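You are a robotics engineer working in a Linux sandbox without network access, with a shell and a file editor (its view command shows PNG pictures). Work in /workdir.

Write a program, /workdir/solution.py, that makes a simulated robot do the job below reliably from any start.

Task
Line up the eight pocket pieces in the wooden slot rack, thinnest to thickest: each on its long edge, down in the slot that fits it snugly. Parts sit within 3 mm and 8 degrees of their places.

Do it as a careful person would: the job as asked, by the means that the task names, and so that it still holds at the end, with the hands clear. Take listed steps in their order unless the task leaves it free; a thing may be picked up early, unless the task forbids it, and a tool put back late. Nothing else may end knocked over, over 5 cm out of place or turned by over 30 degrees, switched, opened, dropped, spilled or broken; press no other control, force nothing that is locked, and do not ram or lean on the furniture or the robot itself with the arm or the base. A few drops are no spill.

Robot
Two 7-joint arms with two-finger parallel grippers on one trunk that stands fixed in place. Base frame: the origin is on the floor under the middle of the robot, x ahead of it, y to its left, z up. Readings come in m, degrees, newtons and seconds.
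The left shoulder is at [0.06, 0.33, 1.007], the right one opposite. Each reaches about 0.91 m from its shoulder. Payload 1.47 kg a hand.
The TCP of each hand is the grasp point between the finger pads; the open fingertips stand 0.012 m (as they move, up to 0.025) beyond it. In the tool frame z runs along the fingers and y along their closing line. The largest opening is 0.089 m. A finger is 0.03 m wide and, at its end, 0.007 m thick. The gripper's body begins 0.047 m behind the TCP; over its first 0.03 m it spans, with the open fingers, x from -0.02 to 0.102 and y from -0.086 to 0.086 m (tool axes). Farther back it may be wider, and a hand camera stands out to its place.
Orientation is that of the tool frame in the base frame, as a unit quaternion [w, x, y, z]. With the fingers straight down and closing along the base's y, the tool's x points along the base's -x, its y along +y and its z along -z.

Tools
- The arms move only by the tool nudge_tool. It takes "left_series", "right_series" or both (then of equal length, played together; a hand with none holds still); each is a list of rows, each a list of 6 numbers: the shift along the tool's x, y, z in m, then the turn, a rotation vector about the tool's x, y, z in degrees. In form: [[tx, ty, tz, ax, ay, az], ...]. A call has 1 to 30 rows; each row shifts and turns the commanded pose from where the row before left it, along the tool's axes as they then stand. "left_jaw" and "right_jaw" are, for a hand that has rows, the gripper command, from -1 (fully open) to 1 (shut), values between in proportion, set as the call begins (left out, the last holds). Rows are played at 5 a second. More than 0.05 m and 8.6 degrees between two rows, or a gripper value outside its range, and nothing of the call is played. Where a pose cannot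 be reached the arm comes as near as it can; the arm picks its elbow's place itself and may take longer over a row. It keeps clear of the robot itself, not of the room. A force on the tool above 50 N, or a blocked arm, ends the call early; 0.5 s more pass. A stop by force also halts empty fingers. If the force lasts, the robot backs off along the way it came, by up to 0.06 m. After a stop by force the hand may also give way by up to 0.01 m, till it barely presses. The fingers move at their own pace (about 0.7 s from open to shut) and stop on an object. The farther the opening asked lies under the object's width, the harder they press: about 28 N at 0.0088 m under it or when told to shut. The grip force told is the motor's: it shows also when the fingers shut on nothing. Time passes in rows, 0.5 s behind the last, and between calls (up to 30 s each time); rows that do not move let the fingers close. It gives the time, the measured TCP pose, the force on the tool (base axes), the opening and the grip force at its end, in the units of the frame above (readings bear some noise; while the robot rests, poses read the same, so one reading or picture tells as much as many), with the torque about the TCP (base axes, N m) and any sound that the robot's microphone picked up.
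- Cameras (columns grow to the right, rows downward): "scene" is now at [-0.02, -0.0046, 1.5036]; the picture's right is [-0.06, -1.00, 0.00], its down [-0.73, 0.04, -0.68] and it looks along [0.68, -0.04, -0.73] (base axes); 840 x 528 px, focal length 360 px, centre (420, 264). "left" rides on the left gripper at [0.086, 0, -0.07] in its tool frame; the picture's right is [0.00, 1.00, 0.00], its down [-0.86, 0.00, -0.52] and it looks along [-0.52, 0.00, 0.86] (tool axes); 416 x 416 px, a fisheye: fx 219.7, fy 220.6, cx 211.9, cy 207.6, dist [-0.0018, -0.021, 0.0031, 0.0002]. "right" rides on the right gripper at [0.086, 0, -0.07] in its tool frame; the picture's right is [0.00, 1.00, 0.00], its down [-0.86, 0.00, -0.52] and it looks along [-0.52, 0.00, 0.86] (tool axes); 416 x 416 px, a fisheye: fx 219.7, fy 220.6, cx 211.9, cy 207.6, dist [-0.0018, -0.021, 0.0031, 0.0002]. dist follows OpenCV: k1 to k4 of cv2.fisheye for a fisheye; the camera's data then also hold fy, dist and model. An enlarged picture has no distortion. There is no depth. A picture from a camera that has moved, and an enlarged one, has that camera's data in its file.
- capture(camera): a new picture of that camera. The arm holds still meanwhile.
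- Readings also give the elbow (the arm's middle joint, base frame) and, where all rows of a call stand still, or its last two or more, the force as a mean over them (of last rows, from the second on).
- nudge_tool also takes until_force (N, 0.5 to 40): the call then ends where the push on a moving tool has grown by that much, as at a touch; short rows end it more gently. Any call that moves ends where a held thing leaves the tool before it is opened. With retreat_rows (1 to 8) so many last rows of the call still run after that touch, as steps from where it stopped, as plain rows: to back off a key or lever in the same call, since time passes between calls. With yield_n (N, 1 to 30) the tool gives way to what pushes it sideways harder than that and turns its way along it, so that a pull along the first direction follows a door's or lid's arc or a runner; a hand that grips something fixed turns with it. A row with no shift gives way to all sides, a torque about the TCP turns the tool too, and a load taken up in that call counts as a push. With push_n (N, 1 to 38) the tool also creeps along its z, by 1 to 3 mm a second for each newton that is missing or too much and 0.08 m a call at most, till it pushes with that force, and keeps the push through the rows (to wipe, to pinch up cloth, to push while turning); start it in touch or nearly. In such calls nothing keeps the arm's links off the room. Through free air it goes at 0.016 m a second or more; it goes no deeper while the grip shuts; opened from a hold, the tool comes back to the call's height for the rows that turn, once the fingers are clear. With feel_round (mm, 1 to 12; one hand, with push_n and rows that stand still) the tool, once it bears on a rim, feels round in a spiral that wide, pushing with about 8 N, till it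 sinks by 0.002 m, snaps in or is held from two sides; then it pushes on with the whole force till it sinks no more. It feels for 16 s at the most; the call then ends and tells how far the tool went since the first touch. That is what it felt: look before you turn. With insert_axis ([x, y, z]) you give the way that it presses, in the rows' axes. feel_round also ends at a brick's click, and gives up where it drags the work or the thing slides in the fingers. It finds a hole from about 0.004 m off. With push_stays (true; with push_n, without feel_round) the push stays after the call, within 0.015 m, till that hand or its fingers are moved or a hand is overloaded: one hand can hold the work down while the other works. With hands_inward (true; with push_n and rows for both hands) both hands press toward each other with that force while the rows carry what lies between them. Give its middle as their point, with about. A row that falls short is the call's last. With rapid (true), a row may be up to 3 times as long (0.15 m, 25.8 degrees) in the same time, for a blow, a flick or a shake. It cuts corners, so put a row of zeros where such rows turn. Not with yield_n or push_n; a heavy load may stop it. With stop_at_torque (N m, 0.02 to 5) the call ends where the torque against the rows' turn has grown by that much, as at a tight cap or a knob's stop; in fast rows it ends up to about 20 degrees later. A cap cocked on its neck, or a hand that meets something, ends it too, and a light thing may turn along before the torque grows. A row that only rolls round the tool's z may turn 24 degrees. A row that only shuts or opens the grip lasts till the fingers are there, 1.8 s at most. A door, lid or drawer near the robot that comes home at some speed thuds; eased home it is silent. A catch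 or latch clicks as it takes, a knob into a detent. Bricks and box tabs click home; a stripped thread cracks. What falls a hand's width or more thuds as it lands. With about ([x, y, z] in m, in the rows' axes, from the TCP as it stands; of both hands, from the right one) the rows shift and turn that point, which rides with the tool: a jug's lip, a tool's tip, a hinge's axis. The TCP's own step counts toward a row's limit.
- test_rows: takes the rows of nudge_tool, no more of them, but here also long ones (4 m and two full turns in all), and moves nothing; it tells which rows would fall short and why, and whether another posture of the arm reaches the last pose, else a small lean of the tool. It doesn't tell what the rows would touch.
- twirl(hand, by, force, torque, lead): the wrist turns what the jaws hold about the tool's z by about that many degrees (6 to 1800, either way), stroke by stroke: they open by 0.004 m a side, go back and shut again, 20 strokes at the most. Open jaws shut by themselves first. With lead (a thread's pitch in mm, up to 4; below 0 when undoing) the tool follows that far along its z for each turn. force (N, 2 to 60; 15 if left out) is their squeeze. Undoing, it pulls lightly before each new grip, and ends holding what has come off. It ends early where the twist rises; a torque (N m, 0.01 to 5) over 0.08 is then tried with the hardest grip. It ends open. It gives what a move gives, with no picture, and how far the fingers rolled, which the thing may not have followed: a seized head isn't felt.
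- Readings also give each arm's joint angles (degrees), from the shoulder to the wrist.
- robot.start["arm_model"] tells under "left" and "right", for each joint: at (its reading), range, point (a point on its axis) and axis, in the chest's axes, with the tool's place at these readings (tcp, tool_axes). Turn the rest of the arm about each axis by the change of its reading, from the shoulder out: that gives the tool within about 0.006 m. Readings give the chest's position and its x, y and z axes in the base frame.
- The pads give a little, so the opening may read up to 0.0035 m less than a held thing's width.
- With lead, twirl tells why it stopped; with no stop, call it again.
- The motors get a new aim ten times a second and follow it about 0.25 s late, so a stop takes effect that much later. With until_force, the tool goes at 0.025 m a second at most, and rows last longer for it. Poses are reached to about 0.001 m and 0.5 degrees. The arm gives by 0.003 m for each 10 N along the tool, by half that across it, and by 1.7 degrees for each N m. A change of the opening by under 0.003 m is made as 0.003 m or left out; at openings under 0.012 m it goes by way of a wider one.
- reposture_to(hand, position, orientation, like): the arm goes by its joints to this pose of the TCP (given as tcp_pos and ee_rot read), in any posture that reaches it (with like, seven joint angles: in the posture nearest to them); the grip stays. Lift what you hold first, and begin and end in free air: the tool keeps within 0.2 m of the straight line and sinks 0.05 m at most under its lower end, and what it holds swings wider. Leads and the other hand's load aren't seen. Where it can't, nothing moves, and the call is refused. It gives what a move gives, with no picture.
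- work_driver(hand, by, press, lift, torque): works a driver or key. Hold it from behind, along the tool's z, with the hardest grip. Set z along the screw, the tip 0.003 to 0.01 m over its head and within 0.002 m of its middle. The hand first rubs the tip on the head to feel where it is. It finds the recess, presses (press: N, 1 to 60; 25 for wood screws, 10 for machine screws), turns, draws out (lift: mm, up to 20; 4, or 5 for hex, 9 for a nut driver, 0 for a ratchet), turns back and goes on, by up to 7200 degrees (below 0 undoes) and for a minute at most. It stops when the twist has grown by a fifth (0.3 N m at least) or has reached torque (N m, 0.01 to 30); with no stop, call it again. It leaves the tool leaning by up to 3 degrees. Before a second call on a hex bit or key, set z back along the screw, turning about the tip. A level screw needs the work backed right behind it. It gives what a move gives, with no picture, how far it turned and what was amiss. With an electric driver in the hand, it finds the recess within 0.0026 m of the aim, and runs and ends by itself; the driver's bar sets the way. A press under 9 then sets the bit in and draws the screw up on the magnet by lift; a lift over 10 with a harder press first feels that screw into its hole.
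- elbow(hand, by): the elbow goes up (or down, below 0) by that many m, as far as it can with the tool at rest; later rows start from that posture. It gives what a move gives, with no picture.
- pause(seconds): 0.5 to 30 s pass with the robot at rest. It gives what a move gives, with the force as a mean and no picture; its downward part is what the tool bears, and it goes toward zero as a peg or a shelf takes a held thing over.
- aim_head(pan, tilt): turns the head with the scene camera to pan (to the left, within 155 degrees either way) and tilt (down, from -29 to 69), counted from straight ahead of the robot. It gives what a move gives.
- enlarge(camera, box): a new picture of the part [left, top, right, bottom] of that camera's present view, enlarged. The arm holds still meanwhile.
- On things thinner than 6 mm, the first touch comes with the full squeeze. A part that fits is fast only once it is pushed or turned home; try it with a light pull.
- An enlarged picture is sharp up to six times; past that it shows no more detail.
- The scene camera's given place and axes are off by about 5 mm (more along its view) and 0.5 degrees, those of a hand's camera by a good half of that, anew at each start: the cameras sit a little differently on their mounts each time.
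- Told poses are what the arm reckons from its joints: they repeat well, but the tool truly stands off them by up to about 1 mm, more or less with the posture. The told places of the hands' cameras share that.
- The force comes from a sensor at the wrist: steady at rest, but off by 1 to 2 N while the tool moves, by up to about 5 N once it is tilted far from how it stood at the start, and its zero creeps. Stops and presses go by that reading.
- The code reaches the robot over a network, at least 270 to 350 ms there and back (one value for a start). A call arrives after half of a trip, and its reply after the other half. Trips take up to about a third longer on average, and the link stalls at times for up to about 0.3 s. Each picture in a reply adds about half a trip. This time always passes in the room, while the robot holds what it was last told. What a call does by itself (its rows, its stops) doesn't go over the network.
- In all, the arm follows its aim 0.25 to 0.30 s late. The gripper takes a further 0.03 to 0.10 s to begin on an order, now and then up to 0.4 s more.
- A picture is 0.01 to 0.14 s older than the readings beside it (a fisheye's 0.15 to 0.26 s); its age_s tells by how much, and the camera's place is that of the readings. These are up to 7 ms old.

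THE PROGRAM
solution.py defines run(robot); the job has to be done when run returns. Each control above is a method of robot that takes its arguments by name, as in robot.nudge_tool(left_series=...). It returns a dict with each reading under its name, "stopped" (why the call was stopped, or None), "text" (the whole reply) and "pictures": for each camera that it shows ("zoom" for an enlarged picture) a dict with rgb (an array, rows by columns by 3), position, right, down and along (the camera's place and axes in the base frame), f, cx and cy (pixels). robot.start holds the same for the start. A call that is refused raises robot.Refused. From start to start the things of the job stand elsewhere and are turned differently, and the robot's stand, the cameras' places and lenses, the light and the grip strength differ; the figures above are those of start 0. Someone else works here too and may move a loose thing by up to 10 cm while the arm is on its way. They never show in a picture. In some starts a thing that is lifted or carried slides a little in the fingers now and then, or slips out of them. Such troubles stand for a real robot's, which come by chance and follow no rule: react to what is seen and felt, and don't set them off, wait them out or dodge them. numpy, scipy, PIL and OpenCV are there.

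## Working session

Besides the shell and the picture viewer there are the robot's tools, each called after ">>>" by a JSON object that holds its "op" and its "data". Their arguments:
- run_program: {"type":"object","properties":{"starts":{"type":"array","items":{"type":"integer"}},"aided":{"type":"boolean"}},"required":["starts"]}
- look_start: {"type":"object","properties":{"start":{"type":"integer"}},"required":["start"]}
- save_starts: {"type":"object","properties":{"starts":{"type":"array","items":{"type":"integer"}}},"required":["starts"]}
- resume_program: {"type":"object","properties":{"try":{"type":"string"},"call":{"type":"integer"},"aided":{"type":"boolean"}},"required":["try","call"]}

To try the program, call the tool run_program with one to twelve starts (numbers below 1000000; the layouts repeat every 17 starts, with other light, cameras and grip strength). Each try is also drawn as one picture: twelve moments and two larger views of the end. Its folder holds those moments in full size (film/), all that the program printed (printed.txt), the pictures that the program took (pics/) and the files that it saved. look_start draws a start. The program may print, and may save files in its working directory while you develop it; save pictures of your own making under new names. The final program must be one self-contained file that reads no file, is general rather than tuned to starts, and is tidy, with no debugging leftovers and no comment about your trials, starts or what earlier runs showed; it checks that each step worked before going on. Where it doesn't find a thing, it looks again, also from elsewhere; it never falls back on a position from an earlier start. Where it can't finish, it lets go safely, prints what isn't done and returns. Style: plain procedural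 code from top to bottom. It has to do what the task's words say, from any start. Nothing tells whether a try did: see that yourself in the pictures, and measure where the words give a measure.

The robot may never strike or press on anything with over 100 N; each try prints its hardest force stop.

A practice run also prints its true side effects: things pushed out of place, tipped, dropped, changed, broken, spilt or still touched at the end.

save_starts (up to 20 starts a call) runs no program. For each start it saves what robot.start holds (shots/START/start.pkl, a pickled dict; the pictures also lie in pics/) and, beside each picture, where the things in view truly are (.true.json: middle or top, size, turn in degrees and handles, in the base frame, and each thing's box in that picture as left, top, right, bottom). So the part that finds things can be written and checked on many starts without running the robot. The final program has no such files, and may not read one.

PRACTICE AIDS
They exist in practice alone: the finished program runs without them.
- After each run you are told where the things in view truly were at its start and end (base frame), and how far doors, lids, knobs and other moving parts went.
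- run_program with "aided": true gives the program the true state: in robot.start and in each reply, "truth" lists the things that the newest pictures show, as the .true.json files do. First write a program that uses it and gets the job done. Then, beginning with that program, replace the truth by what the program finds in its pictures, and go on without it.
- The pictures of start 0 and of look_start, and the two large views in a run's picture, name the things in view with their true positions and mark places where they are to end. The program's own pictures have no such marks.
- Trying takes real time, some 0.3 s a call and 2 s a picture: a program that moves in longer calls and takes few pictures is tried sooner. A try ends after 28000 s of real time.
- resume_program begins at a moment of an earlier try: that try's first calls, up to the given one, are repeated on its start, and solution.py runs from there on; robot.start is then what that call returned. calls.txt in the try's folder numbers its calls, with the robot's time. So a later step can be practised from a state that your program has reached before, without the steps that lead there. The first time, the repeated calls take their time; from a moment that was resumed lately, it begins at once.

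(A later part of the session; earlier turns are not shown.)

View /workdir/runs/020_start29/film.png

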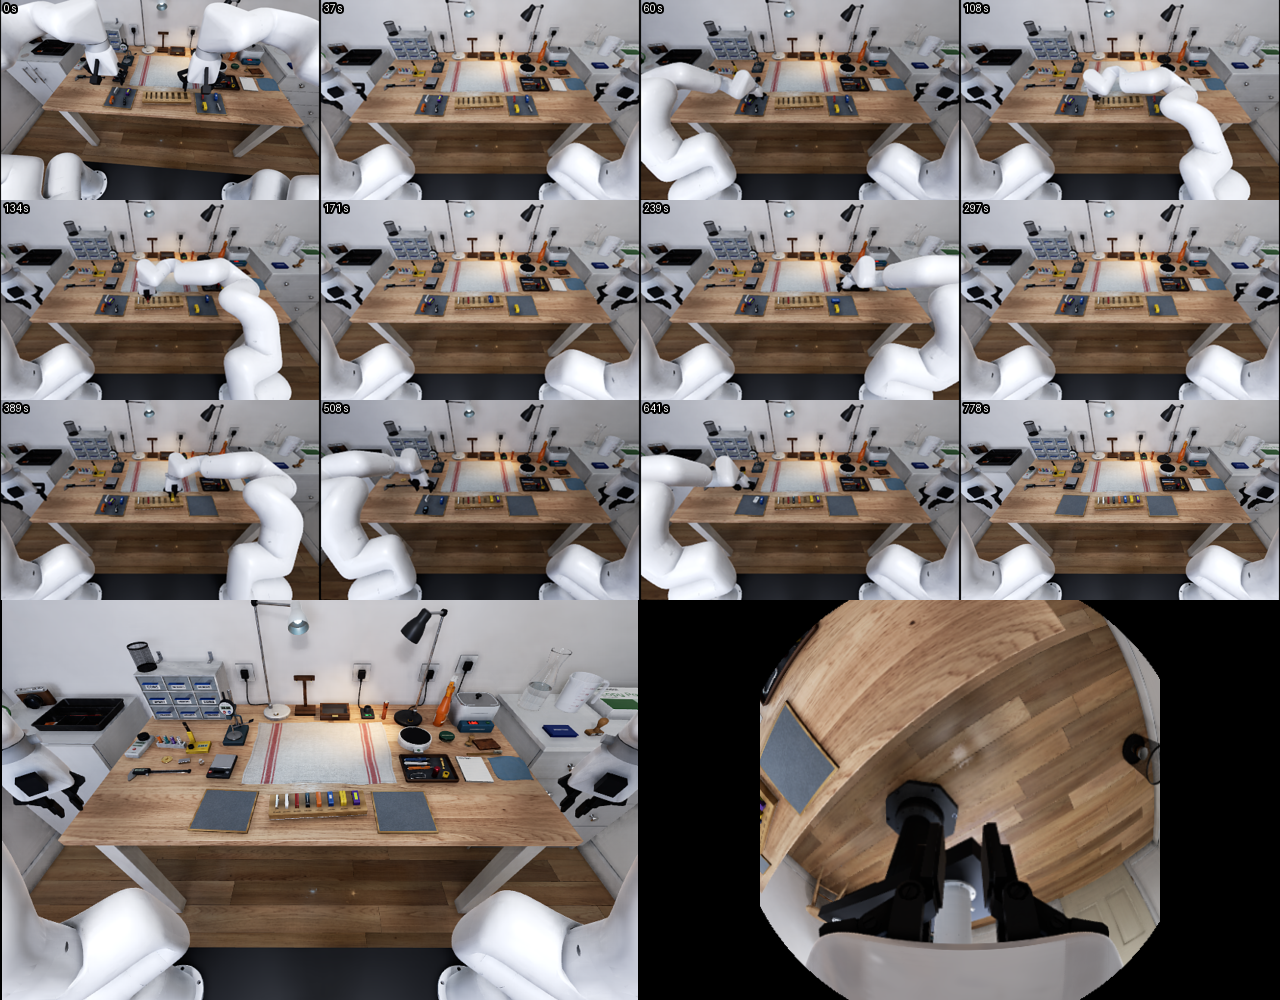

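```bash
cd /workdir && wc -l dev/main.py && sed -n 1,420p dev/main.py
```

```text
1208 dev/main.py
"""Line up the eight pocket pieces in the slot rack, each down in the slot that fits it.

The head camera finds the boards, the rack and the pieces. A hand's camera measures each piece before it is
taken and its slot before it is put in; the finger gap confirms which piece is held. After any mishap the
table is surveyed again. A pose is a pair (place, axes) in the base frame, and `job` holds what is known.
"""
from itertools import combinations, product

import cv2
import numpy as np
from scipy.ndimage import gaussian_filter1d
from scipy.optimize import linear_sum_assignment
from scipy.spatial.transform import Rotation

# The pieces, thinnest first. A piece's x runs along it, its y through it, and its z up when it stands.
NAMES = ["bottle opener", "key finder", "keyring light", "pocket loupe", "pocket compass", "pill case",
         "pocket tape measure", "pocket level"]
PIECES = range(len(NAMES))
LENGTH = 0.058
THICK = np.array([8, 10, 12, 14, 16, 18, 20, 22]) / 1000
HEIGHT = np.array([26, 30, 27, 30, 33, 29, 34, 27]) / 1000
ROUNDING = np.array([7, 11, 8, 12, 10, 5, 12, 4]) / 1000
COLOURS = [[[160, 158, 160], [100, 99, 99]], [[207, 206, 207], [138, 142, 146]], [[150, 28, 30]], [[22, 22, 25]],
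           [[210, 100, 35]], [[35, 72, 150]], [[205, 175, 45]], [[85, 42, 150]]]
FELT = [74, 82, 95]
GROUND_COLOURS = [FELT, [42, 46, 54], [180, 140, 110], [175, 135, 80], [70, 48, 28]]

# The rack's place is on its top, on the line through the slots' middles; its x runs from thin to thick.
SLOT_AT = np.array([-140, -107, -72, -35, 4, 45, 88, 133]) / 1000
SLOT_PLAY, SLOT_LENGTH, SLOT_DEPTH = 0.0013, 0.0604, 0.012
RACK_MIDDLE, RACK_HALF = np.array([0, -0.0075, -0.015]), np.array([0.1675, 0.048, 0.015])
BOARD_HALF = np.array([0.095, 0.100, 0.004])
TABLE_Z, BOARD_Z, RACK_Z, CARRY_Z = 0.760, 0.768, 0.790, 0.828
WORK_MIDDLE, WORK_HALF = np.array([0.63, 0, 0.778]), np.array([0.24, 0.62])

# The robot.
SIDE, OTHER = {"left": 1, "right": -1}, {"left": "right", "right": "left"}
OPENING, FINGER_HALF, FINGER_THICK = 0.0888, 0.015, 0.00723
CAMERA_AT = np.array([0.086, 0, -0.070])
CAMERA_AXES = Rotation.from_matrix([[0, -0.8557, -0.5175], [1, 0, 0], [0, -0.5175, 0.8557]]).as_matrix()
POSTURE = [-30, 20, 30, 110, -20, 50, 10]
LEANS = (0, 10, 20, 30, 40)
UP = np.array([0.0, 0.0, 1.0])


# ---------------------------------------------------------------- geometry

def turn(degrees):
    return Rotation.from_rotvec(np.radians(degrees)).as_matrix()


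def turn_between(axes, other):
    return np.degrees(Rotation.from_matrix(axes.T @ other).as_rotvec())


def level_axes(heading):
    return turn(UP * heading)


def heading_of(axes):
    return np.degrees(np.arctan2(axes[1, 0], axes[0, 0]))


def lattice(xs, ys, zs=(0,)):
    return np.stack(np.meshgrid(xs, ys, zs, indexing="ij"), -1).reshape(-1, 3)


def raised(pose, height):
    return pose[0] + height * UP, pose[1]


def alike(pose, other, distance):
    return np.linalg.norm((pose[0] - other[0])[:2]) < distance and np.linalg.norm(turn_between(pose[1], other[1])) < 3.5


def lies_flat(pose):
    return abs(pose[1][2, 1]) > 0.7


def tallness(piece, flat):
    return THICK[piece] if flat else HEIGHT[piece]


def slot_pose(rack, slot):
    """The middle of a slot's mouth, with x along the slot and away from the robot."""
    origin, axes = rack
    along = axes[:, 1] * np.sign(axes[0, 1])
    return origin + axes[:, 0] * SLOT_AT[slot], np.stack([along, np.cross(axes[:, 2], along), axes[:, 2]], 1)


def seat_pose(rack, piece):
    return raised(slot_pose(rack, piece), HEIGHT[piece] / 2 - SLOT_DEPTH)


def piece_box(piece, pose):
    return pose[0], pose[1], np.array([LENGTH, THICK[piece], HEIGHT[piece]]) / 2


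def rack_box(rack):
    return rack[0] + rack[1] @ RACK_MIDDLE, rack[1], RACK_HALF


def other_pieces(job, piece):
    """The boxes (middle, axes, half size) of all pieces but one."""
    poses = {**job["loose"], **{seated: seat_pose(job["rack"], seated) for seated in job["seated"]}}
    return [piece_box(other, pose) for other, pose in poses.items() if other != piece]


def from_seated(job, place):
    """The distance to the nearest seated piece's middle."""
    return min((np.linalg.norm(place - seat_pose(job["rack"], piece)[0]) for piece in job["seated"]), default=np.inf)


def over(box, points, margin=0.0):
    """Which points lie above or below a box."""
    middle, axes, half = box
    frame = level_axes(heading_of(axes))
    return (np.abs((points - middle) @ frame) < np.abs(frame.T @ axes) @ half + margin)[..., :2].all(-1)


def on_rack(job, place):
    return over(rack_box(job["rack"]), place, 0.01)


def ground(job, points, boxes=()):
    """The height of the table, a board, the rack or one of the boxes under each point."""
    heights = np.full(points.shape[:-1], TABLE_Z)
    for box in [*job["boards"], rack_box(job["rack"]), *boxes]:
        heights = np.maximum(heights, over(box, points) * (box[0][2] + np.abs(box[1][2]) @ box[2]))
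    return heights


# ---------------------------------------------------------------- moving

def tool_pose(job, hand):
    w, x, y, z = job["now"][hand + "_ee_rot"]
    return np.array(job["now"][hand + "_tcp_pos"], float), Rotation.from_quat([x, y, z, w]).as_matrix()


def tool_axes(axes, lean):
    """Fingers down, closing along y, the camera toward x, and the wrist leaning back from x."""
    return axes @ turn([0, -lean, 0]) @ np.diag([1.0, -1.0, -1.0])


def tip_length(gap):
    return 0.024 - 0.0137 * (gap / OPENING) ** 2.6


def face_hold(hand, piece, lean):
    """A hold on the faces of a standing piece, above the part that goes into the slot.

    A low hold reaches down to the ground instead. The fingers may stand aside, and open by the spare."""
    return dict(hand=hand, lean=lean, width=THICK[piece], low=False, flat=False, aside=0.0, spare=0.016)


def hold_pose(hold, foot):
    """The tool's pose that sets the foot of a held piece at this pose."""
    axes, lean = tool_axes(foot[1], hold["lean"]), np.radians(hold["lean"])
    ahead, rise = (0.012 * np.sin(lean), 0.001) if hold["low"] else (0, SLOT_DEPTH + 0.002)
    tip = [ahead + hold["aside"], 0, rise + FINGER_HALF * np.sin(lean)]
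    return foot[0] + foot[1] @ tip - tip_length(hold["width"]) * axes[:, 2], axes


def shoulder(hand):
    return np.array([0.06, 0.33 * SIDE[hand], 1.007])


def outward_axes(hand, place):
    """Level axes whose x points from the shoulder to a place."""
    x, y, _ = place - shoulder(hand)
    return level_axes(np.degrees(np.arctan2(y, x)))


def stretch(hand, pose):
    """How far the wrist is from the shoulder."""
    place, axes = pose
    wrist = place - 0.247 * axes[:, 2] - shoulder(hand)
    along = wrist @ axes[:, 2]
    return np.hypot(along, np.linalg.norm(wrist - along * axes[:, 2]) - 0.076)


def reaches(hold, foot):
    limit = 0.635 if hold["lean"] == LEANS[-1] else 0.60
    return stretch(hold["hand"], raised(hold_pose(hold, foot), 0.04)) < limit


def jaw(gap):
    return float(np.clip(1 - 2 * gap / OPENING, -1, 1))


def move(job, hand, poses, step=0.04, gap=None, **options):
    """Lead the tool through the poses in straight lines; tells whether it arrived."""
    rows, (place, axes) = [], job["aim"][hand]
    for goal, goal_axes in poses:
        spin = turn_between(axes, goal_axes)
        count = int(np.ceil(max(1, np.linalg.norm(goal - place) / step, np.linalg.norm(spin) / 8)))
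        for _ in range(count):
            rows.append((np.r_[axes.T @ (goal - place), spin] / count).tolist())
            axes = axes @ turn(spin / count)
        place = goal
    if gap is not None:
        options[hand + "_jaw"] = jaw(gap)
    for first in range(0, len(rows), 30):
        job["now"] = job["robot"].nudge_tool(**{hand + "_series": rows[first:first + 30]}, **options)
        if job["now"]["stopped"]:
            break
    here, here_axes = tool_pose(job, hand)
    twist = turn_between(axes, here_axes)
    arrived = not job["now"]["stopped"] and np.linalg.norm(here - place) < 0.004 and np.linalg.norm(twist) < 2
    share = 0.4 if arrived else 1
    job["aim"][hand] = place + share * (here - place), axes @ turn(share * twist)
    if not arrived and "until_force" not in options: note("   NOT ARRIVED", hand, (here - place) * 1000, twist, job["now"]["stopped"])
    return arrived


def travel(job, hand, pose, gap=None, step=0.04):
    """Go to a pose through free air, rising first if it lies higher."""
    for _ in range(2):
        here = job["aim"][hand]
        if move(job, hand, [raised(here, max(0, pose[0][2] - here[0][2])), pose], step, gap):
            return True
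    return False


def lift(job, hand, height):
    return move(job, hand, [raised(job["aim"][hand], height)], step=0.02)


def grip(job, hand, gap):
    job["now"] = job["robot"].nudge_tool(**{hand + "_series": [[0] * 6], hand + "_jaw": jaw(gap)})


def loaded(job, hand):
    return job["now"][hand + "_grip_force"] > 5 and job["now"][hand + "_finger_gap"] > 0.003


def holding(job, hold):
    """Whether the finger gap is that of the piece."""
    off = job["now"][hold["hand"] + "_finger_gap"] - hold["width"]
    return abs(off) < (0.001 if hold["width"] < 0.025 else 0.0035)


def park(job, hand):
    """Take the empty hand out of the head camera's view and put the arm in its usual posture."""
    pose = np.array([0.40, 0.60 * SIDE[hand], 1.02]), tool_axes(level_axes(35 * SIDE[hand]), 0)
    place = tool_pose(job, hand)[0]
    if np.linalg.norm(place - pose[0]) < 0.01:
        return
    if place[2] < 0.97:
        move(job, hand, [(np.r_[place[:2], max(place[2], 0.90)], job["aim"][hand][1]), pose])
    x, y, z, w = Rotation.from_matrix(pose[1]).as_quat().tolist()
    try:
        job["now"] = job["robot"].reposture_to(hand=hand, position=pose[0].tolist(), orientation=[w, x, y, z],
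                                               like=POSTURE)
        job["aim"][hand] = tool_pose(job, hand)
    except job["robot"].Refused as why:
        note("   REFUSED park", why)
        travel(job, hand, pose)


# ---------------------------------------------------------------- cameras

def as_view(picture, offset=np.zeros(6)):
    """A picture with its camera's pose, corrected by an offset (mm, degrees) in the camera's axes."""
    axes = np.stack([picture["right"], picture["down"], picture["along"]], 1)
    view = {key: picture[key] for key in ("f", "fy", "cx", "cy", "dist") if key in picture}
    return dict(view, rgb=picture["rgb"].astype(np.float32), place=picture["position"] + axes @ offset[:3] / 1000,
                axes=axes @ turn(offset[3:]))


def project(view, points):
    x, y, z = np.moveaxis((points - view["place"]) @ view["axes"], -1, 0)
    if "dist" in view:
        radius = np.hypot(x, y) + 1e-9
        angle = np.arctan2(radius, z)
        scale = angle * np.polyval([*view["dist"][::-1], 1], angle ** 2) / radius
    else:
        scale = 1 / np.maximum(z, 1e-3)
    return np.stack([view["cx"] + view["f"] * scale * x, view["cy"] + view.get("fy", view["f"]) * scale * y], -1)


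def at_height(view, points, height):
    """Where the lines of sight to the points cross a level plane."""
    eye = view["place"]
    return eye + (points - eye) * (height - eye[2]) / (points[..., 2:] - eye[2])


def colours_at(view, pixels):
    """The colours at these pixels, and which of them lie in the picture."""
    flat = (pixels - 0.5).astype(np.float32).reshape(len(pixels), -1, 2)
    colours = cv2.remap(view["rgb"], flat[..., 0], flat[..., 1], cv2.INTER_LINEAR, borderMode=cv2.BORDER_REPLICATE)
    return colours.reshape(*pixels.shape[:-1], 3), ((pixels > 0) & (pixels < view["rgb"].shape[1::-1])).all(-1)


def hand_look(job, hand, points=None):
    """A picture from a hand's camera: all of its view, or the part round the points enlarged."""
    if points is None:
        picture = job["robot"].capture(camera=hand)["pictures"][hand]
    else:
        place, axes = tool_pose(job, hand)
        lens = dict(job["lens"][hand], place=place + axes @ CAMERA_AT, axes=axes @ CAMERA_AXES)
        pixels = project(lens, points)
        half = np.clip(np.ptp(pixels, axis=0).max() / 2, 35, 105)
        middle = np.clip((pixels.min(0) + pixels.max(0)) / 2, 40 + half, len(lens["rgb"]) - 40 - half)
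        box = np.r_[middle - half, middle + half].astype(int).tolist()
        picture = job["robot"].enlarge(camera=hand, box=box)["pictures"]["zoom"]
    return balanced(job, hand, [as_view(picture, job["offset"][hand])])[0]


def looks_from_head(job):
    """Enlarged pictures of the table's middle and both sides from the head camera."""
    lens, views = job["lens"]["scene"], []
    size = np.array(lens["rgb"].shape[1::-1])
    for y in (0.0, 0.36, -0.36):
        spot = WORK_MIDDLE + [0, y, 0]
        half = size / size[0] * lens["f"] * 0.28 / ((spot - lens["place"]) @ lens["axes"][:, 2])
        middle = np.clip(project(lens, spot), half, size - half)
        box = np.r_[middle - half, middle + half].astype(int).tolist()
        view = as_view(job["robot"].enlarge(camera="scene", box=box)["pictures"]["zoom"])
        views.append(dict(view, place=view["place"] + job["scene_shift"]))
    return views


def looks_from_above(job):
    """The same from the hands' cameras, which also see what the rack hides from the head."""
    x, views = np.mean([board[0][0] for board in job["boards"]] or WORK_MIDDLE[0]), []
    for hand, y in (("left", 0.0), ("left", 0.33), ("right", -0.33)):
        park(job, OTHER[hand])
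        travel(job, hand, (np.array([x - 0.04, y, TABLE_Z + 0.27]), tool_axes(np.eye(3), 10)), OPENING)
        views.append(hand_look(job, hand, lattice([x - 0.17, x + 0.2], [y - 0.19, y + 0.19], [TABLE_Z])))
    return views


def best_view(views, point):
    return min(views, key=lambda view: abs(project(view, point)[0] - view["rgb"].shape[1] / 2))


def plan_view(views, middle, half, step):
    """What the views show of a level plane: a map with rows along x and columns along y."""
    xs, ys = (c + np.arange(-h, h + step / 2, step) for c, h in zip(middle, half))
    grid = lattice(xs, ys, middle[2:]).reshape(len(xs), len(ys), 3)
    colours, seen = np.zeros(grid.shape, np.float32), np.zeros(grid.shape[:2], bool)
    for view in views:
        more, inside = colours_at(view, project(view, grid))
        colours[inside & ~seen] = more[inside & ~seen]
        seen |= inside
    return grid, colours, seen


def sweep(grid, layers, pattern, headings, size):
    """Slide a pattern, one kernel for each layer of a map, over it; gives a map of scores for each heading."""
    step = grid[1, 0, 0] - grid[0, 0, 0]
    span = np.arange(-int(size / step), int(size / step) + 1) * step
    offsets = np.stack(np.meshgrid(span, span, indexing="ij"), -1)
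    return np.array([sum(cv2.filter2D(np.float32(layer), -1, kernel, borderType=cv2.BORDER_CONSTANT)
                         for layer, kernel in zip(layers, pattern(offsets, heading))) for heading in headings])


def scan(grid, layers, pattern, headings, size, allowed=True):
    """The best score, place and heading of a pattern on a map."""
    scores = np.where(allowed, sweep(grid, layers, pattern, headings, size), -9)
    heading, row, column = np.unravel_index(scores.argmax(), scores.shape)
    return scores.max(), grid[row, column], headings[heading]


def tint(colours):
    """Hue and brightness, scaled by how much each may vary with the light."""
    red, green, blue = np.moveaxis(np.log(np.asarray(colours, np.float32) + 20), -1, 0)
    return np.stack([(red - green) / 0.12, (blue - green) / 0.12, (red + green + blue) / 3 / 0.35], -1)


def distance_to(colours, shades):
    return np.linalg.norm(tint(colours)[..., None, :] - tint(shades), axis=-1).min(-1)


def background(colours, step):
    """The colours that prevail round each point of a map."""
    return cv2.medianBlur(np.clip(colours, 0, 255).astype(np.uint8), 2 * int(0.04 / step) + 1).astype(np.float32)


def likeness(colours, piece, around):
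    """From 0 to 1: whether a colour is nearer to the piece's than to another piece's, a ground's or the one around.

    Steel and white are no rivals to each other."""
    rivals = [shade for other in PIECES if other != piece and {other, piece} != {0, 1} for shade in COLOURS[other]]
    nearest = np.minimum(distance_to(colours, rivals + GROUND_COLOURS), distance_to(colours, around[..., None, :]))
    return 1 / (1 + np.exp(np.clip(2 * (distance_to(colours, COLOURS[piece]) - nearest), -20, 20)))


def balanced(job, camera, views):
    """A camera's views without its colour cast, going by the boards' felt when that was last in sight."""
    grid, colours, seen = plan_view(views, np.r_[WORK_MIDDLE[:2], BOARD_Z], WORK_HALF, 0.004)
    on_board = sum(over(board, grid, -0.015) for board in job["boards"]) > 0
    felt = colours[seen & on_board & (distance_to(colours, [FELT]) < 1.6)]
    if len(felt) > 200:
        gains = FELT / np.median(felt, axis=0)
        job["gains"][camera] = gains / gains.mean()
    return [dict(view, rgb=np.float32(view["rgb"] * job["gains"][camera])) for view in views]


def adjust(misses, trust, x, stiffness, scale):
    """Least squares that outliers do not sway, with springs that draw the unknowns toward zero."""
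    slopes = np.stack([(misses(x + 0.01 * unit) - misses(x)) / 0.01 for unit in np.eye(len(x))], 1)
    springs = np.square(stiffness)
    for _ in range(8):
        errors = misses(x)
        weighted = slopes.T * trust / (1 + (errors / scale) ** 2)
        x = x - np.linalg.solve(weighted @ slopes + np.diag(springs), weighted @ errors + springs * x)
    return x


def find_edges(view, points, normals, tangents, reach):
    """Where the picture brightens most along each normal; gives the rays there, which are in view, and how sharp."""
    steps = np.linspace(-reach, reach, 2 * int(reach / 0.0001) + 1)
    spread = np.linspace(-0.0015, 0.0015, 7)
    patches = points[:, None, None] + steps[:, None, None] * normals[:, None, None] + spread[:, None] * tangents[:, None, None]
    colours, inside = colours_at(view, project(view, patches))
    slope = gaussian_filter1d(colours[..., :2].mean((2, 3)), 2.5, axis=1, order=1)
    row, peak = np.arange(len(points)), slope[:, 1:-1].argmax(1) + 1
    before, top, after = slope[row, peak - 1], slope[row, peak], slope[row, peak + 1]
```

```bash
cd /workdir && sed -n 420,800p dev/main.py
```

```text
    before, top, after = slope[row, peak - 1], slope[row, peak], slope[row, peak + 1]
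    shift = steps[peak] + 0.0001 * np.clip(0.5 * (before - after) / (before - 2 * top + after - 1e-9), -1, 1)
    return points + shift[:, None] * normals - view["place"], inside.all((1, 2)), top


def miss(eye, rays, points, tangents):
    """By how many mm the rays pass the edges."""
    across = np.cross(rays, tangents)
    return 1000 * ((points - eye) * across).sum(1) / np.linalg.norm(across, axis=1)


def calibrate(job, hand):
    """How the hand's camera sits on its mount, from where it sees the open fingertips; gives its offset."""
    gap = job["now"][hand + "_finger_gap"]
    points, normals = [], []
    for side in (-1, 1):
        points += [[FINGER_HALF, side * (gap / 2 + FINGER_THICK), z] for z in (-0.002, 0.001, 0.004)]
        points += [[FINGER_HALF, side * (gap / 2 + FINGER_THICK - 0.0027), tip_length(OPENING)]] * 2
        normals += [[0, side, 0]] * 3 + [[0, 0, 1]] * 2
    points, normals = np.array(points), np.array(normals, float)
    tangents = np.cross([1, 0, 0], normals)
    place, axes = tool_pose(job, hand)
    view = hand_look(job, hand, place + lattice([0.015], [-0.062, 0.062], [0.005]) @ axes.T)

    def mount(x):
        return CAMERA_AT + CAMERA_AXES @ x[:3] / 1000, CAMERA_AXES @ turn(x[3:])

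    def misses(x):
        return miss(mount(x)[0], rays @ mount(x)[1].T, points, tangents)

    x = np.zeros(6)
    for reach in (0.006, 0.006, 0.003, 0.0015):
        view["place"], view["axes"] = mount(x)
        rays = find_edges(view, points, normals, tangents, reach)[0] @ view["axes"]
        x = adjust(misses, 1, x, [0.02, 0.02, 0.02, 0.3, 0.3, 0.15], 400 * reach)
    note("calib", hand, x, "%.2f" % np.abs(misses(x)).max())
    return x


# ---------------------------------------------------------------- finding the boards and the rack

def find_boards(views):
    grid, colours, seen = plan_view(views, np.r_[WORK_MIDDLE[:2], BOARD_Z], WORK_HALF, 0.004)
    felt = seen & (distance_to(colours, [FELT]) < 1.6)

    def pattern(offsets, heading):
        out = (np.abs(offsets @ level_axes(heading)[:2, :2]) - BOARD_HALF[:2] + 0.006).max(-1)
        inner, outer = (out < 0) & (out > -0.016), (out > 0) & (out < 0.012)
        return [inner / inner.sum() - outer / outer.sum()]

    matches = [scan(grid, [felt], pattern, range(-44, 45, 2), 0.15, side * grid[..., 1] > 0) for side in (1, -1)]
    note("boards", [(round(float(s), 2), p[:2], h) for s, p, h in matches])
    return [(place - UP * BOARD_HALF[2], level_axes(heading), BOARD_HALF) for score, place, heading in matches
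            if score > 0.25]


def find_rack(views, middle, half, seated):
    """The best match of the row of slots, with the colours of the pieces already in them."""
    grid, colours, seen = plan_view(views, np.r_[middle[:2], RACK_Z], half, 0.002)
    around = background(colours, 0.002)
    odd = np.minimum(np.linalg.norm(np.log((colours + 10) / (around + 10)), axis=2) / 0.6, 1)
    layers = [np.where(seen, odd, 0.4)]
    for piece in seated:
        top = np.r_[middle[:2], RACK_Z + HEIGHT[piece] - SLOT_DEPTH - 0.005]
        layers.append(likeness(plan_view(views, top, half, 0.002)[1], piece, around) * seen)

    def pattern(offsets, heading):
        x, y = np.moveaxis(offsets @ level_axes(heading)[:2, :2], -1, 0)
        beside = np.abs(x[..., None] - SLOT_AT) - THICK / 2
        slots = (beside < 0) & (np.abs(y) < LENGTH / 2)[..., None]
        walls = (np.abs(x) < 0.160) & (np.abs(y) < 0.037) & ((beside.min(-1) > 0.002) | (np.abs(y) > 0.032))
        return [slots.any(-1) / slots.sum() - walls / walls.sum()] + \
               [slots[..., piece] / slots[..., piece].sum() / 8 for piece in seated]

    score, place, heading = scan(grid, layers, pattern, np.r_[36:145:2, 216:325:2], 0.170)
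    note("find_rack %.2f" % score, place[:2] * 1000, heading)
    return score, (place, level_axes(heading))


def hidden(view, points, boxes):
    """Which points one of the boxes hides from the camera."""
    covered = np.zeros(len(points), bool)
    for middle, axes, half in boxes:
        eye, rays = (view["place"] - middle) @ axes, (points - view["place"]) @ axes + 1e-12
        ends = np.stack([(-half - 0.002 - eye) / rays, (half + 0.002 - eye) / rays])
        enter, leave = ends.min(0).max(1), ends.max(0).min(1)
        covered |= (enter < leave) & (enter < 1) & (leave > 0)
    return covered


def fit_rack(view, rack, boxes, springs):
    """Fit the rims of the slots that the boxes leave in view; gives the rack's pose and the share that fits.

    The rack lies on the table, or with one end on a board. The springs hold its height, heading and tilt."""
    points, normals = [], []
    for middle, half in zip(SLOT_AT, (THICK + SLOT_PLAY) / 2):
        for side in (-1, 1):
            points += [[middle + side * half, y, 0] for y in np.linspace(-0.027, 0.027, 13)]
            points += [[middle + share * half, side * SLOT_LENGTH / 2, 0] for share in (-0.5, 0, 0.5)]
            normals += [[side, 0, 0]] * 13 + [[0, side, 0]] * 3
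    points, normals = np.array(points), np.array(normals, float)
    tangents = np.cross(UP, normals)
    shown = ~hidden(view, rack[0] + points @ rack[1].T, boxes)

    def posed(x):
        axes = level_axes(x[3]) @ rack[1] @ turn([0, x[4], 0])
        return np.r_[rack[0][:2], RACK_Z + RACK_HALF[0] * abs(axes[2, 0])] + x[:3] / 1000, axes

    def misses(x):
        origin, axes = posed(x)
        return miss(view["place"], rays, origin + points @ axes.T, tangents @ axes.T)

    x = np.zeros(5)
    for reach in (0.006, 0.003, 0.0015, 0.001):
        origin, axes = posed(x)
        rays, inside, sharp = find_edges(view, origin + points @ axes.T, normals @ axes.T, tangents @ axes.T, reach)
        clear = shown & inside & (sharp > 0.8)
        x = adjust(misses, clear, x, [0.01, 0.01, *springs], 150 * reach)
    pixel = 1000 * (view["place"][2] - RACK_Z) / view["f"]
    fits, ends = clear & (np.abs(misses(x)) < max(0.35, pixel)), normals[:, 1] != 0
    share = np.mean([fits[part].sum() / max(3, (shown & inside)[part].sum()) for part in (ends, ~ends)])
    note("fit_rack %.2f" % share, x, fits[ends].sum(), (shown & inside)[ends].sum(), fits[~ends].sum(), (shown & inside)[~ends].sum())
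    return posed(x), share


# ---------------------------------------------------------------- finding the pieces

def shape_of(piece, sunk=0.0):
    """Points round a piece, without the part that is sunk in a slot."""
    arc, radius = np.radians([0, 22, 45, 68, 90]), ROUNDING[piece]
    quarter = np.stack([LENGTH / 2 - radius + radius * np.cos(arc), np.full(5, THICK[piece] / 2 - 0.0002),
                        HEIGHT[piece] / 2 - radius + radius * np.sin(arc)], 1)
    points = (quarter * lattice([-1, 1], [-1, 1], [-1, 1])[:, None]).reshape(-1, 3)
    return np.maximum(points, [-1, -1, sunk - HEIGHT[piece] / 2])


def match_piece(view, piece, near, half, step, floors):
    """The best (score, pose) of the piece's outline near a point, standing and lying, for each floor."""
    def pattern(offsets, heading):
        points = at_height(view, near, floor + tall / 2) + shape_of(piece) @ (level_axes(heading) @ roll).T
        ring = cv2.convexHull((at_height(view, points, near[2]) - near)[:, :2].astype(np.float32))[:, 0]
        sides = np.roll(ring, -1, 0) - ring
        normals = sides[:, ::-1] * [1, -1] / (np.linalg.norm(sides, axis=1, keepdims=True) + 1e-9)
        depths = offsets @ normals.T - (ring * normals).sum(1)
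        out, facing = depths.max(-1), normals[depths.argmax(-1)]
        inner, outer, rim = (out < 0) & (out > -0.005), (out > 0.001) & (out < 0.006), np.abs(out) < step
        return [inner / inner.sum() - outer / outer.sum(), rim * (2 * facing[..., 0] ** 2 - 1) / rim.sum(),
                rim * 2 * facing.prod(-1) / rim.sum()]

    grid, colours, seen = plan_view([view], near, [half + 0.04] * 2, step / 3)
    logs = cv2.GaussianBlur(np.log(colours + 10), (0, 0), 0.7)
    dx, dy = (cv2.Sobel(logs, -1, *order, scale=1 / 8) for order in ((0, 1), (1, 0)))
    xx, yy, xy = (dx * dx).sum(2), (dy * dy).sum(2), (dx * dy).sum(2)
    layers = [likeness(colours, piece, background(colours, step / 3)),
              2 * (xx - yy) / (xx + yy + 0.02), 4 * xy / (xx + yy + 0.02)]
    layers, grid = [cv2.blur(layer * seen, (3, 3))[1::3, 1::3] for layer in layers], grid[1::3, 1::3]
    allowed, matches = np.abs(grid - near).max(-1) < half, []
    for floor in floors:
        for roll, tall in ((np.eye(3), HEIGHT[piece]), (turn([90, 0, 0]), THICK[piece])):
            score, place, heading = scan(grid, layers, pattern, range(0, 180, 6), 0.054, allowed)
            matches.append((score, (at_height(view, place, floor + tall / 2), level_axes(heading) @ roll)))
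    return matches


def across_outline(view, points, steps):
    """Points spread on a convex thing's outline, its normals in the picture, and the colours at steps (mm) outward."""
    pixels = project(view, points)
    ring = cv2.convexHull(pixels.astype(np.float32), returnPoints=False)[:, 0]
    ring = np.r_[ring, ring[0]]
    sides = np.diff(pixels[ring], axis=0)
    run = np.r_[0, np.cumsum(np.linalg.norm(sides, axis=1))]
    stops = (np.arange(80) + 0.5) / 80 * run[-1]
    side = np.searchsorted(run, stops) - 1
    share = ((stops - run[side]) / np.diff(run)[side])[:, None]
    rim = (1 - share) * points[ring[side]] + share * points[ring[side + 1]]
    tangents = sides[side] / np.diff(run)[side, None]
    normals = tangents[:, ::-1] * [1, -1]
    per_mm = view["f"] / np.linalg.norm(points.mean(0) - view["place"]) / 1000
    lines = steps[:, None, None] * normals[:, None, None] + np.linspace(-0.8, 0.8, 5)[:, None] * tangents[:, None, None]
    return rim, normals / per_mm, colours_at(view, project(view, rim)[:, None, None] + per_mm * lines)[0].mean(2)


def evenly(rim):
    """Weights for points on a piece's outline, so that its ends count as much as its long sides."""
    ends = np.abs(rim[:, 0]) > LENGTH / 2 - 0.006
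    return 1 + np.where(ends, (~ends).sum(), ends.sum())


def fit_piece(view, piece, pose, sunk=0.0):
    """Fit the piece's outline to a view, keeping its height.

    Gives its pose, the share of the outline that fits, how its colour stands out, and how much higher it seems."""
    shape, crosswise = shape_of(piece, sunk), np.cross(UP @ pose[1], [1, 0, 0])

    def posed(x):
        return pose[0] + x[:3] / 1000, level_axes(x[5]) @ pose[1] @ turn([x[3], 0, 0] + x[4] * crosswise)

    def misses(x):
        middle, axes = posed(x)
        return (project(view, middle + own @ axes.T) * normals).sum(1) - found

    x = np.zeros(6)
    around = np.median(across_outline(view, pose[0] + shape @ pose[1].T, np.array([4, 6, 8]))[2], axis=(0, 1))
    for reach in (5, 3, 2, 1.5):
        (middle, axes), steps = posed(x), np.arange(-reach, reach + 0.05, 0.1)
        rim, normals, colours = across_outline(view, middle + shape @ axes.T, steps)
        slope = 10 * np.linalg.norm(gaussian_filter1d(np.log(colours + 10), 2.5, axis=1, order=1), axis=2)
        beyond = np.pad(likeness(colours, piece, around), ((0, 0), (0, 8)), mode="edge")[:, 8:]
        peak = (np.minimum(slope, 1 + slope / 10) * (1 - 0.6 * beyond) * np.exp(-0.5 * (steps / reach) ** 2)).argmax(1)
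        own, found = (rim - middle) @ axes, (project(view, rim) * normals).sum(1) + steps[peak]
        trust = np.minimum(slope[np.arange(len(rim)), peak] / 0.45, 1) ** 2
        x = adjust(misses, trust, x, [0.02, 0.02, 0.5, 0.15, 0.7, 0.02], 0.4 * reach)
    share = np.average(trust * (np.abs(misses(x)) < 0.8), weights=evenly(own))

    # The lower part of a shiny piece mirrors the ground, so its colour counts less.
    middle, axes = posed(x)
    rim, _, colours = across_outline(view, middle + shape @ axes.T, np.array([-3, -1.5, 1.5, 3]))
    weights = evenly((rim - middle) @ axes) * (rim[:, 2] - rim[:, 2].min() + 0.005)
    contrast = np.average(likeness(colours, piece, around) @ [0.5, 0.5, -0.5, -0.5], weights=weights)
    return dict(pose=(at_height(view, middle, pose[0][2]), axes), share=share, contrast=contrast, higher=x[2] / 1000)


def convincing(fit, piece):
    """Black hardly stands out from shadows, so the loupe is told by its outline alone."""
    return fit["share"] + fit["contrast"] > 0.8 and (fit["contrast"] > 0.15 or np.max(COLOURS[piece]) < 40)


def try_pose(job, views, piece, pose, sunk):
    """Fit the piece to each view from this pose; gives how well the views bear it out, and the last fit."""
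    fits = [fit_piece(view, piece, pose, sunk) for view in views]
    place, axes = fits[-1]["pose"]
    afloat = abs(place[2] - np.abs(axes[2]) @ piece_box(piece, pose)[2] + sunk - ground(job, place)) > 0.005
    score = np.mean([fit["share"] + 0.3 * fit["contrast"] - 20 * abs(fit["higher"]) for fit in fits])
    score -= 0.1 * afloat + 30 * min(np.linalg.norm(fits[0]["pose"][0] - place), 0.005)
    score -= 0.15 * job["misread"][piece].count(lies_flat(pose)) + 0.3 * (not convincing(fits[-1], piece))
    return score - (0.05 if len(views) > 1 else 0.2) * lies_flat(pose), fits[-1], sunk


def measure_piece(job, views, piece, near):
    """The piece's pose in the last view of a hand's camera, or None. An earlier view helps to tell its height.

    It may stand or lie on any ground near by, or stand in a slot."""
    floors = np.unique(ground(job, near + lattice([-0.025, 0, 0.025], [-0.025, 0, 0.025])))
    guesses = [(pose, 0.0) for _, pose in match_piece(views[-1], piece, near, 0.035, 0.0015, floors)]
    for slot in set(PIECES[piece:]) - set(job["seated"]):
        pose = raised(slot_pose(job["rack"], slot), HEIGHT[piece] / 2 - SLOT_DEPTH)
        if np.linalg.norm(pose[0] - near) < 0.03:
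            guesses.append((pose, SLOT_DEPTH))
    results = [try_pose(job, views, piece, pose, sunk) for pose, sunk in guesses]
    best_place, best_axes = max(results, key=lambda result: result[0])[1]["pose"]
    for (place, axes), sunk in guesses:
        pose = at_height(views[-1], best_place, place[2]), level_axes(heading_of(best_axes) - heading_of(axes)) @ axes
        if not sunk or np.linalg.norm(pose[0] - place) < 0.009:
            results.append(try_pose(job, views, piece, pose, sunk))
    _, fit, sunk = max(results, key=lambda result: result[0])
    for shift in (-0.007, 0.007):
        place, axes = fit["pose"]
        results.append(try_pose(job, views, piece, (place + shift * level_axes(heading_of(axes))[:, 0], axes), sunk))
    fit = max(results, key=lambda result: result[0])[1]
    note("  measure", piece, len(views), "%.2f %.2f %.1f" % (fit["share"], fit["contrast"], fit["higher"] * 1000), fit["pose"][0] * 1000, "flat" if lies_flat(fit["pose"]) else "up", "%.0f" % heading_of(fit["pose"][1]))
    return fit["pose"] if convincing(fit, piece) and from_seated(job, fit["pose"][0]) > 0.014 else None


def is_seated(view, rack, piece, tolerance=0.003):
    seat = seat_pose(rack, piece)
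    fit = fit_piece(view, piece, seat, SLOT_DEPTH)
    note("  seated?", piece, "%.2f %.2f %.1f" % (fit["share"], fit["contrast"], fit["higher"] * 1000), seat[1].T @ (fit["pose"][0] - seat[0]) * 1000, turn_between(seat[1], fit["pose"][1]))
    return convincing(fit, piece) and np.linalg.norm(fit["pose"][0] - seat[0]) < tolerance and fit["higher"] < 0.0055


def sightings(job, views, piece, grid, colours, likely):
    """(score, piece, pose) for the places on the table that look most like the piece, and where a hand last met it."""
    def bar(offsets, shape):
        heading, width = shape
        out = (np.abs(offsets @ level_axes(heading)[:2, :2]) - [LENGTH / 2 - 0.004, width / 2]).max(-1)
        inner, outer = out < 0, (out > 0.004) & (out < 0.015)
        return [inner / inner.sum() - outer / outer.sum()]

    like = cv2.medianBlur(np.float32(likeness(colours, piece, background(colours, 0.002)) * likely ** 2), 3)
    blobs = sweep(grid, [like], bar, product(range(0, 180, 15), (THICK[piece], HEIGHT[piece])), 0.05).max(0)
    found = [(2.5, job["last"][piece])] if piece in job["last"] else []
    for _ in range(6):
        peak = np.unravel_index(np.where(likely > 0, blobs, -1).argmax(), blobs.shape)
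        spot, view = grid[peak], best_view(views, grid[peak])
        blobs[np.linalg.norm(grid - spot, axis=-1) < 0.035] = -1
        score, (place, axes) = max(match_piece(view, piece, spot, 0.024, 0.002, [TABLE_Z]), key=lambda match: match[0])
        for floor in (RACK_Z, BOARD_Z, TABLE_Z):
            pose = at_height(view, place, place[2] + floor - TABLE_Z), axes
            if ground(job, pose[0]) > floor - 0.004:
                break
        found.append((score + likely[peak] - 0.4 * (from_seated(job, pose[0]) < 0.022), pose))
    note("  sight", piece, *["%.2f" % f[0] + str((f[1][0][:2] * 1000).round().astype(int)) for f in sorted(found, key=lambda f: -f[0])[:3]])
    return [(score - 0.6 * sum(np.linalg.norm(pose[0] - place) < 0.03 for place in job["not_at"][piece]), piece, pose)
            for score, pose in found]


def share_out(found):
    """Give each piece one of its sightings, no two the same place, so that the scores add up highest."""
    places, scores, poses = [], np.zeros((len(NAMES), len(found))), {}
    for score, piece, pose in sorted(found, key=lambda sighting: -sighting[0]):
        at = next((k for k, place in enumerate(places) if np.linalg.norm(place - pose[0]) < 0.022), len(places))
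        if at == len(places):
            places.append(pose[0])
        if (piece, at) not in poses:
            scores[piece, at], poses[piece, at] = score, pose
    pairs = zip(*linear_sum_assignment(scores, maximize=True))
    return {int(piece): poses[piece, at] for piece, at in pairs if (piece, at) in poses}


def changed_places(job, views):
    """Where the head camera's views differ from its first ones."""
    firsts = [dict(first, place=view["place"]) for first, view in zip(job.setdefault("first_views", views), views)]
    now, first = (plan_view(these, WORK_MIDDLE, WORK_HALF, 0.002)[1] for these in (views, firsts))
    change = np.abs(cv2.GaussianBlur(np.log((now + 10) / (first + 10)), (0, 0), 1.5)).max(-1)
    return cv2.blur(np.float32(change > 0.2), (13, 13)) > 0.07


def survey(job, from_above):
    """Find the boards, the rack and all pieces. Tells whether the rack was seen."""
    for hand in SIDE:
        park(job, hand)
    head = looks_from_head(job)
    job["boards"] = max(find_boards(head), job["boards"], key=len)
    head = balanced(job, "scene", head)
    views = looks_from_above(job) if from_above else head
    job["boards"] = max(job["boards"], find_boards(views) if from_above else [], key=len)
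    score, rack = find_rack(head, WORK_MIDDLE, WORK_HALF, job["seated"])
    if score < 0.25 and from_above:
        score, rack = find_rack(views, WORK_MIDDLE, WORK_HALF, job["seated"])
    if score < 0.25:
        return False

    # A piece that no longer shows in its slot counts as loose again.
    view, before = best_view(head, rack[0]), job["rack"] or rack
    if not (job["rack_measured"] and alike(rack, before, 0.008)):
        job["rack"], job["rack_measured"] = rack, False
    for piece in list(job["seated"]):
        if not (is_seated(view, rack, piece, 0.007) or is_seated(view, before, piece, 0.007)):
            job["seated"].remove(piece)
            job["last"][piece] = seat_pose(job["rack"], piece)

    # Loose pieces are looked for on the boards and where something has changed; from above, also round about.
    grid, colours, seen = plan_view(views, WORK_MIDDLE, WORK_HALF, 0.002)
    likely = changed_places(job, head).astype(float)
    if from_above:
        likely[over(rack_box(rack), grid, 0.06)] = 1
    for board in job["boards"]:
        likely = np.max([likely, over(board, grid, 0.005), 0.3 * from_above * over(board, grid, 0.06)], axis=0)
    for piece in job["seated"]:
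        middle, axes, half = piece_box(piece, seat_pose(rack, piece))
        seen &= ~hidden(views[0], grid.reshape(-1, 3), [(middle, axes, half + 0.002)]).reshape(seen.shape)
    job["loose"] = share_out([sighting for piece in PIECES if piece not in job["seated"]
                              for sighting in sightings(job, views, piece, grid, colours, likely * seen)])
    note("SURVEY", from_above, "seated", job["seated"], {k: ((p[0] * 1000).round().astype(int).tolist(), "flat" if lies_flat(p) else "up") for k, p in sorted(job["loose"].items())})
    return True


def measure_rack(job, hand, boxes=()):
    """Find the rack in the whole view of a hand's camera. Tells whether it was seen."""
    view = hand_look(job, hand)
    rack = find_rack([view], job["rack"][0], (0.18, 0.30), job["seated"])[1]
    rack, share = fit_rack(view, rack, [*other_pieces(job, None), *boxes], [0.3, 0.1, 2])
    if share > 0.4:
        job["rack"], job["rack_measured"] = rack, True
    return share > 0.4


def look_at_rack(job, hand):
    """Measure the rack from above, and set the head camera right by it. Tells whether both cameras agree."""
    from_head, (mouth, axes) = job["rack"], slot_pose(job["rack"], 4)
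    park(job, OTHER[hand])
    travel(job, hand, (mouth + axes @ [-0.07, 0.03 * SIDE[hand], 0.13], tool_axes(axes, 20)), OPENING)
    if not (measure_rack(job, hand) and alike(from_head, job["rack"], 0.03)):
        job["rack_measured"] = False
        return False
    shift = (job["rack"][0] - from_head[0]) * [1, 1, 0]
    note("shift", shift * 1000, turn_between(from_head[1], job["rack"][1]))
    job["scene_shift"] = job["scene_shift"] + shift
    job["boards"] = [(middle + shift, axes, half) for middle, axes, half in job["boards"]]
    job["loose"] = {piece: (place + shift, axes) for piece, (place, axes) in job["loose"].items()}
    return True
```

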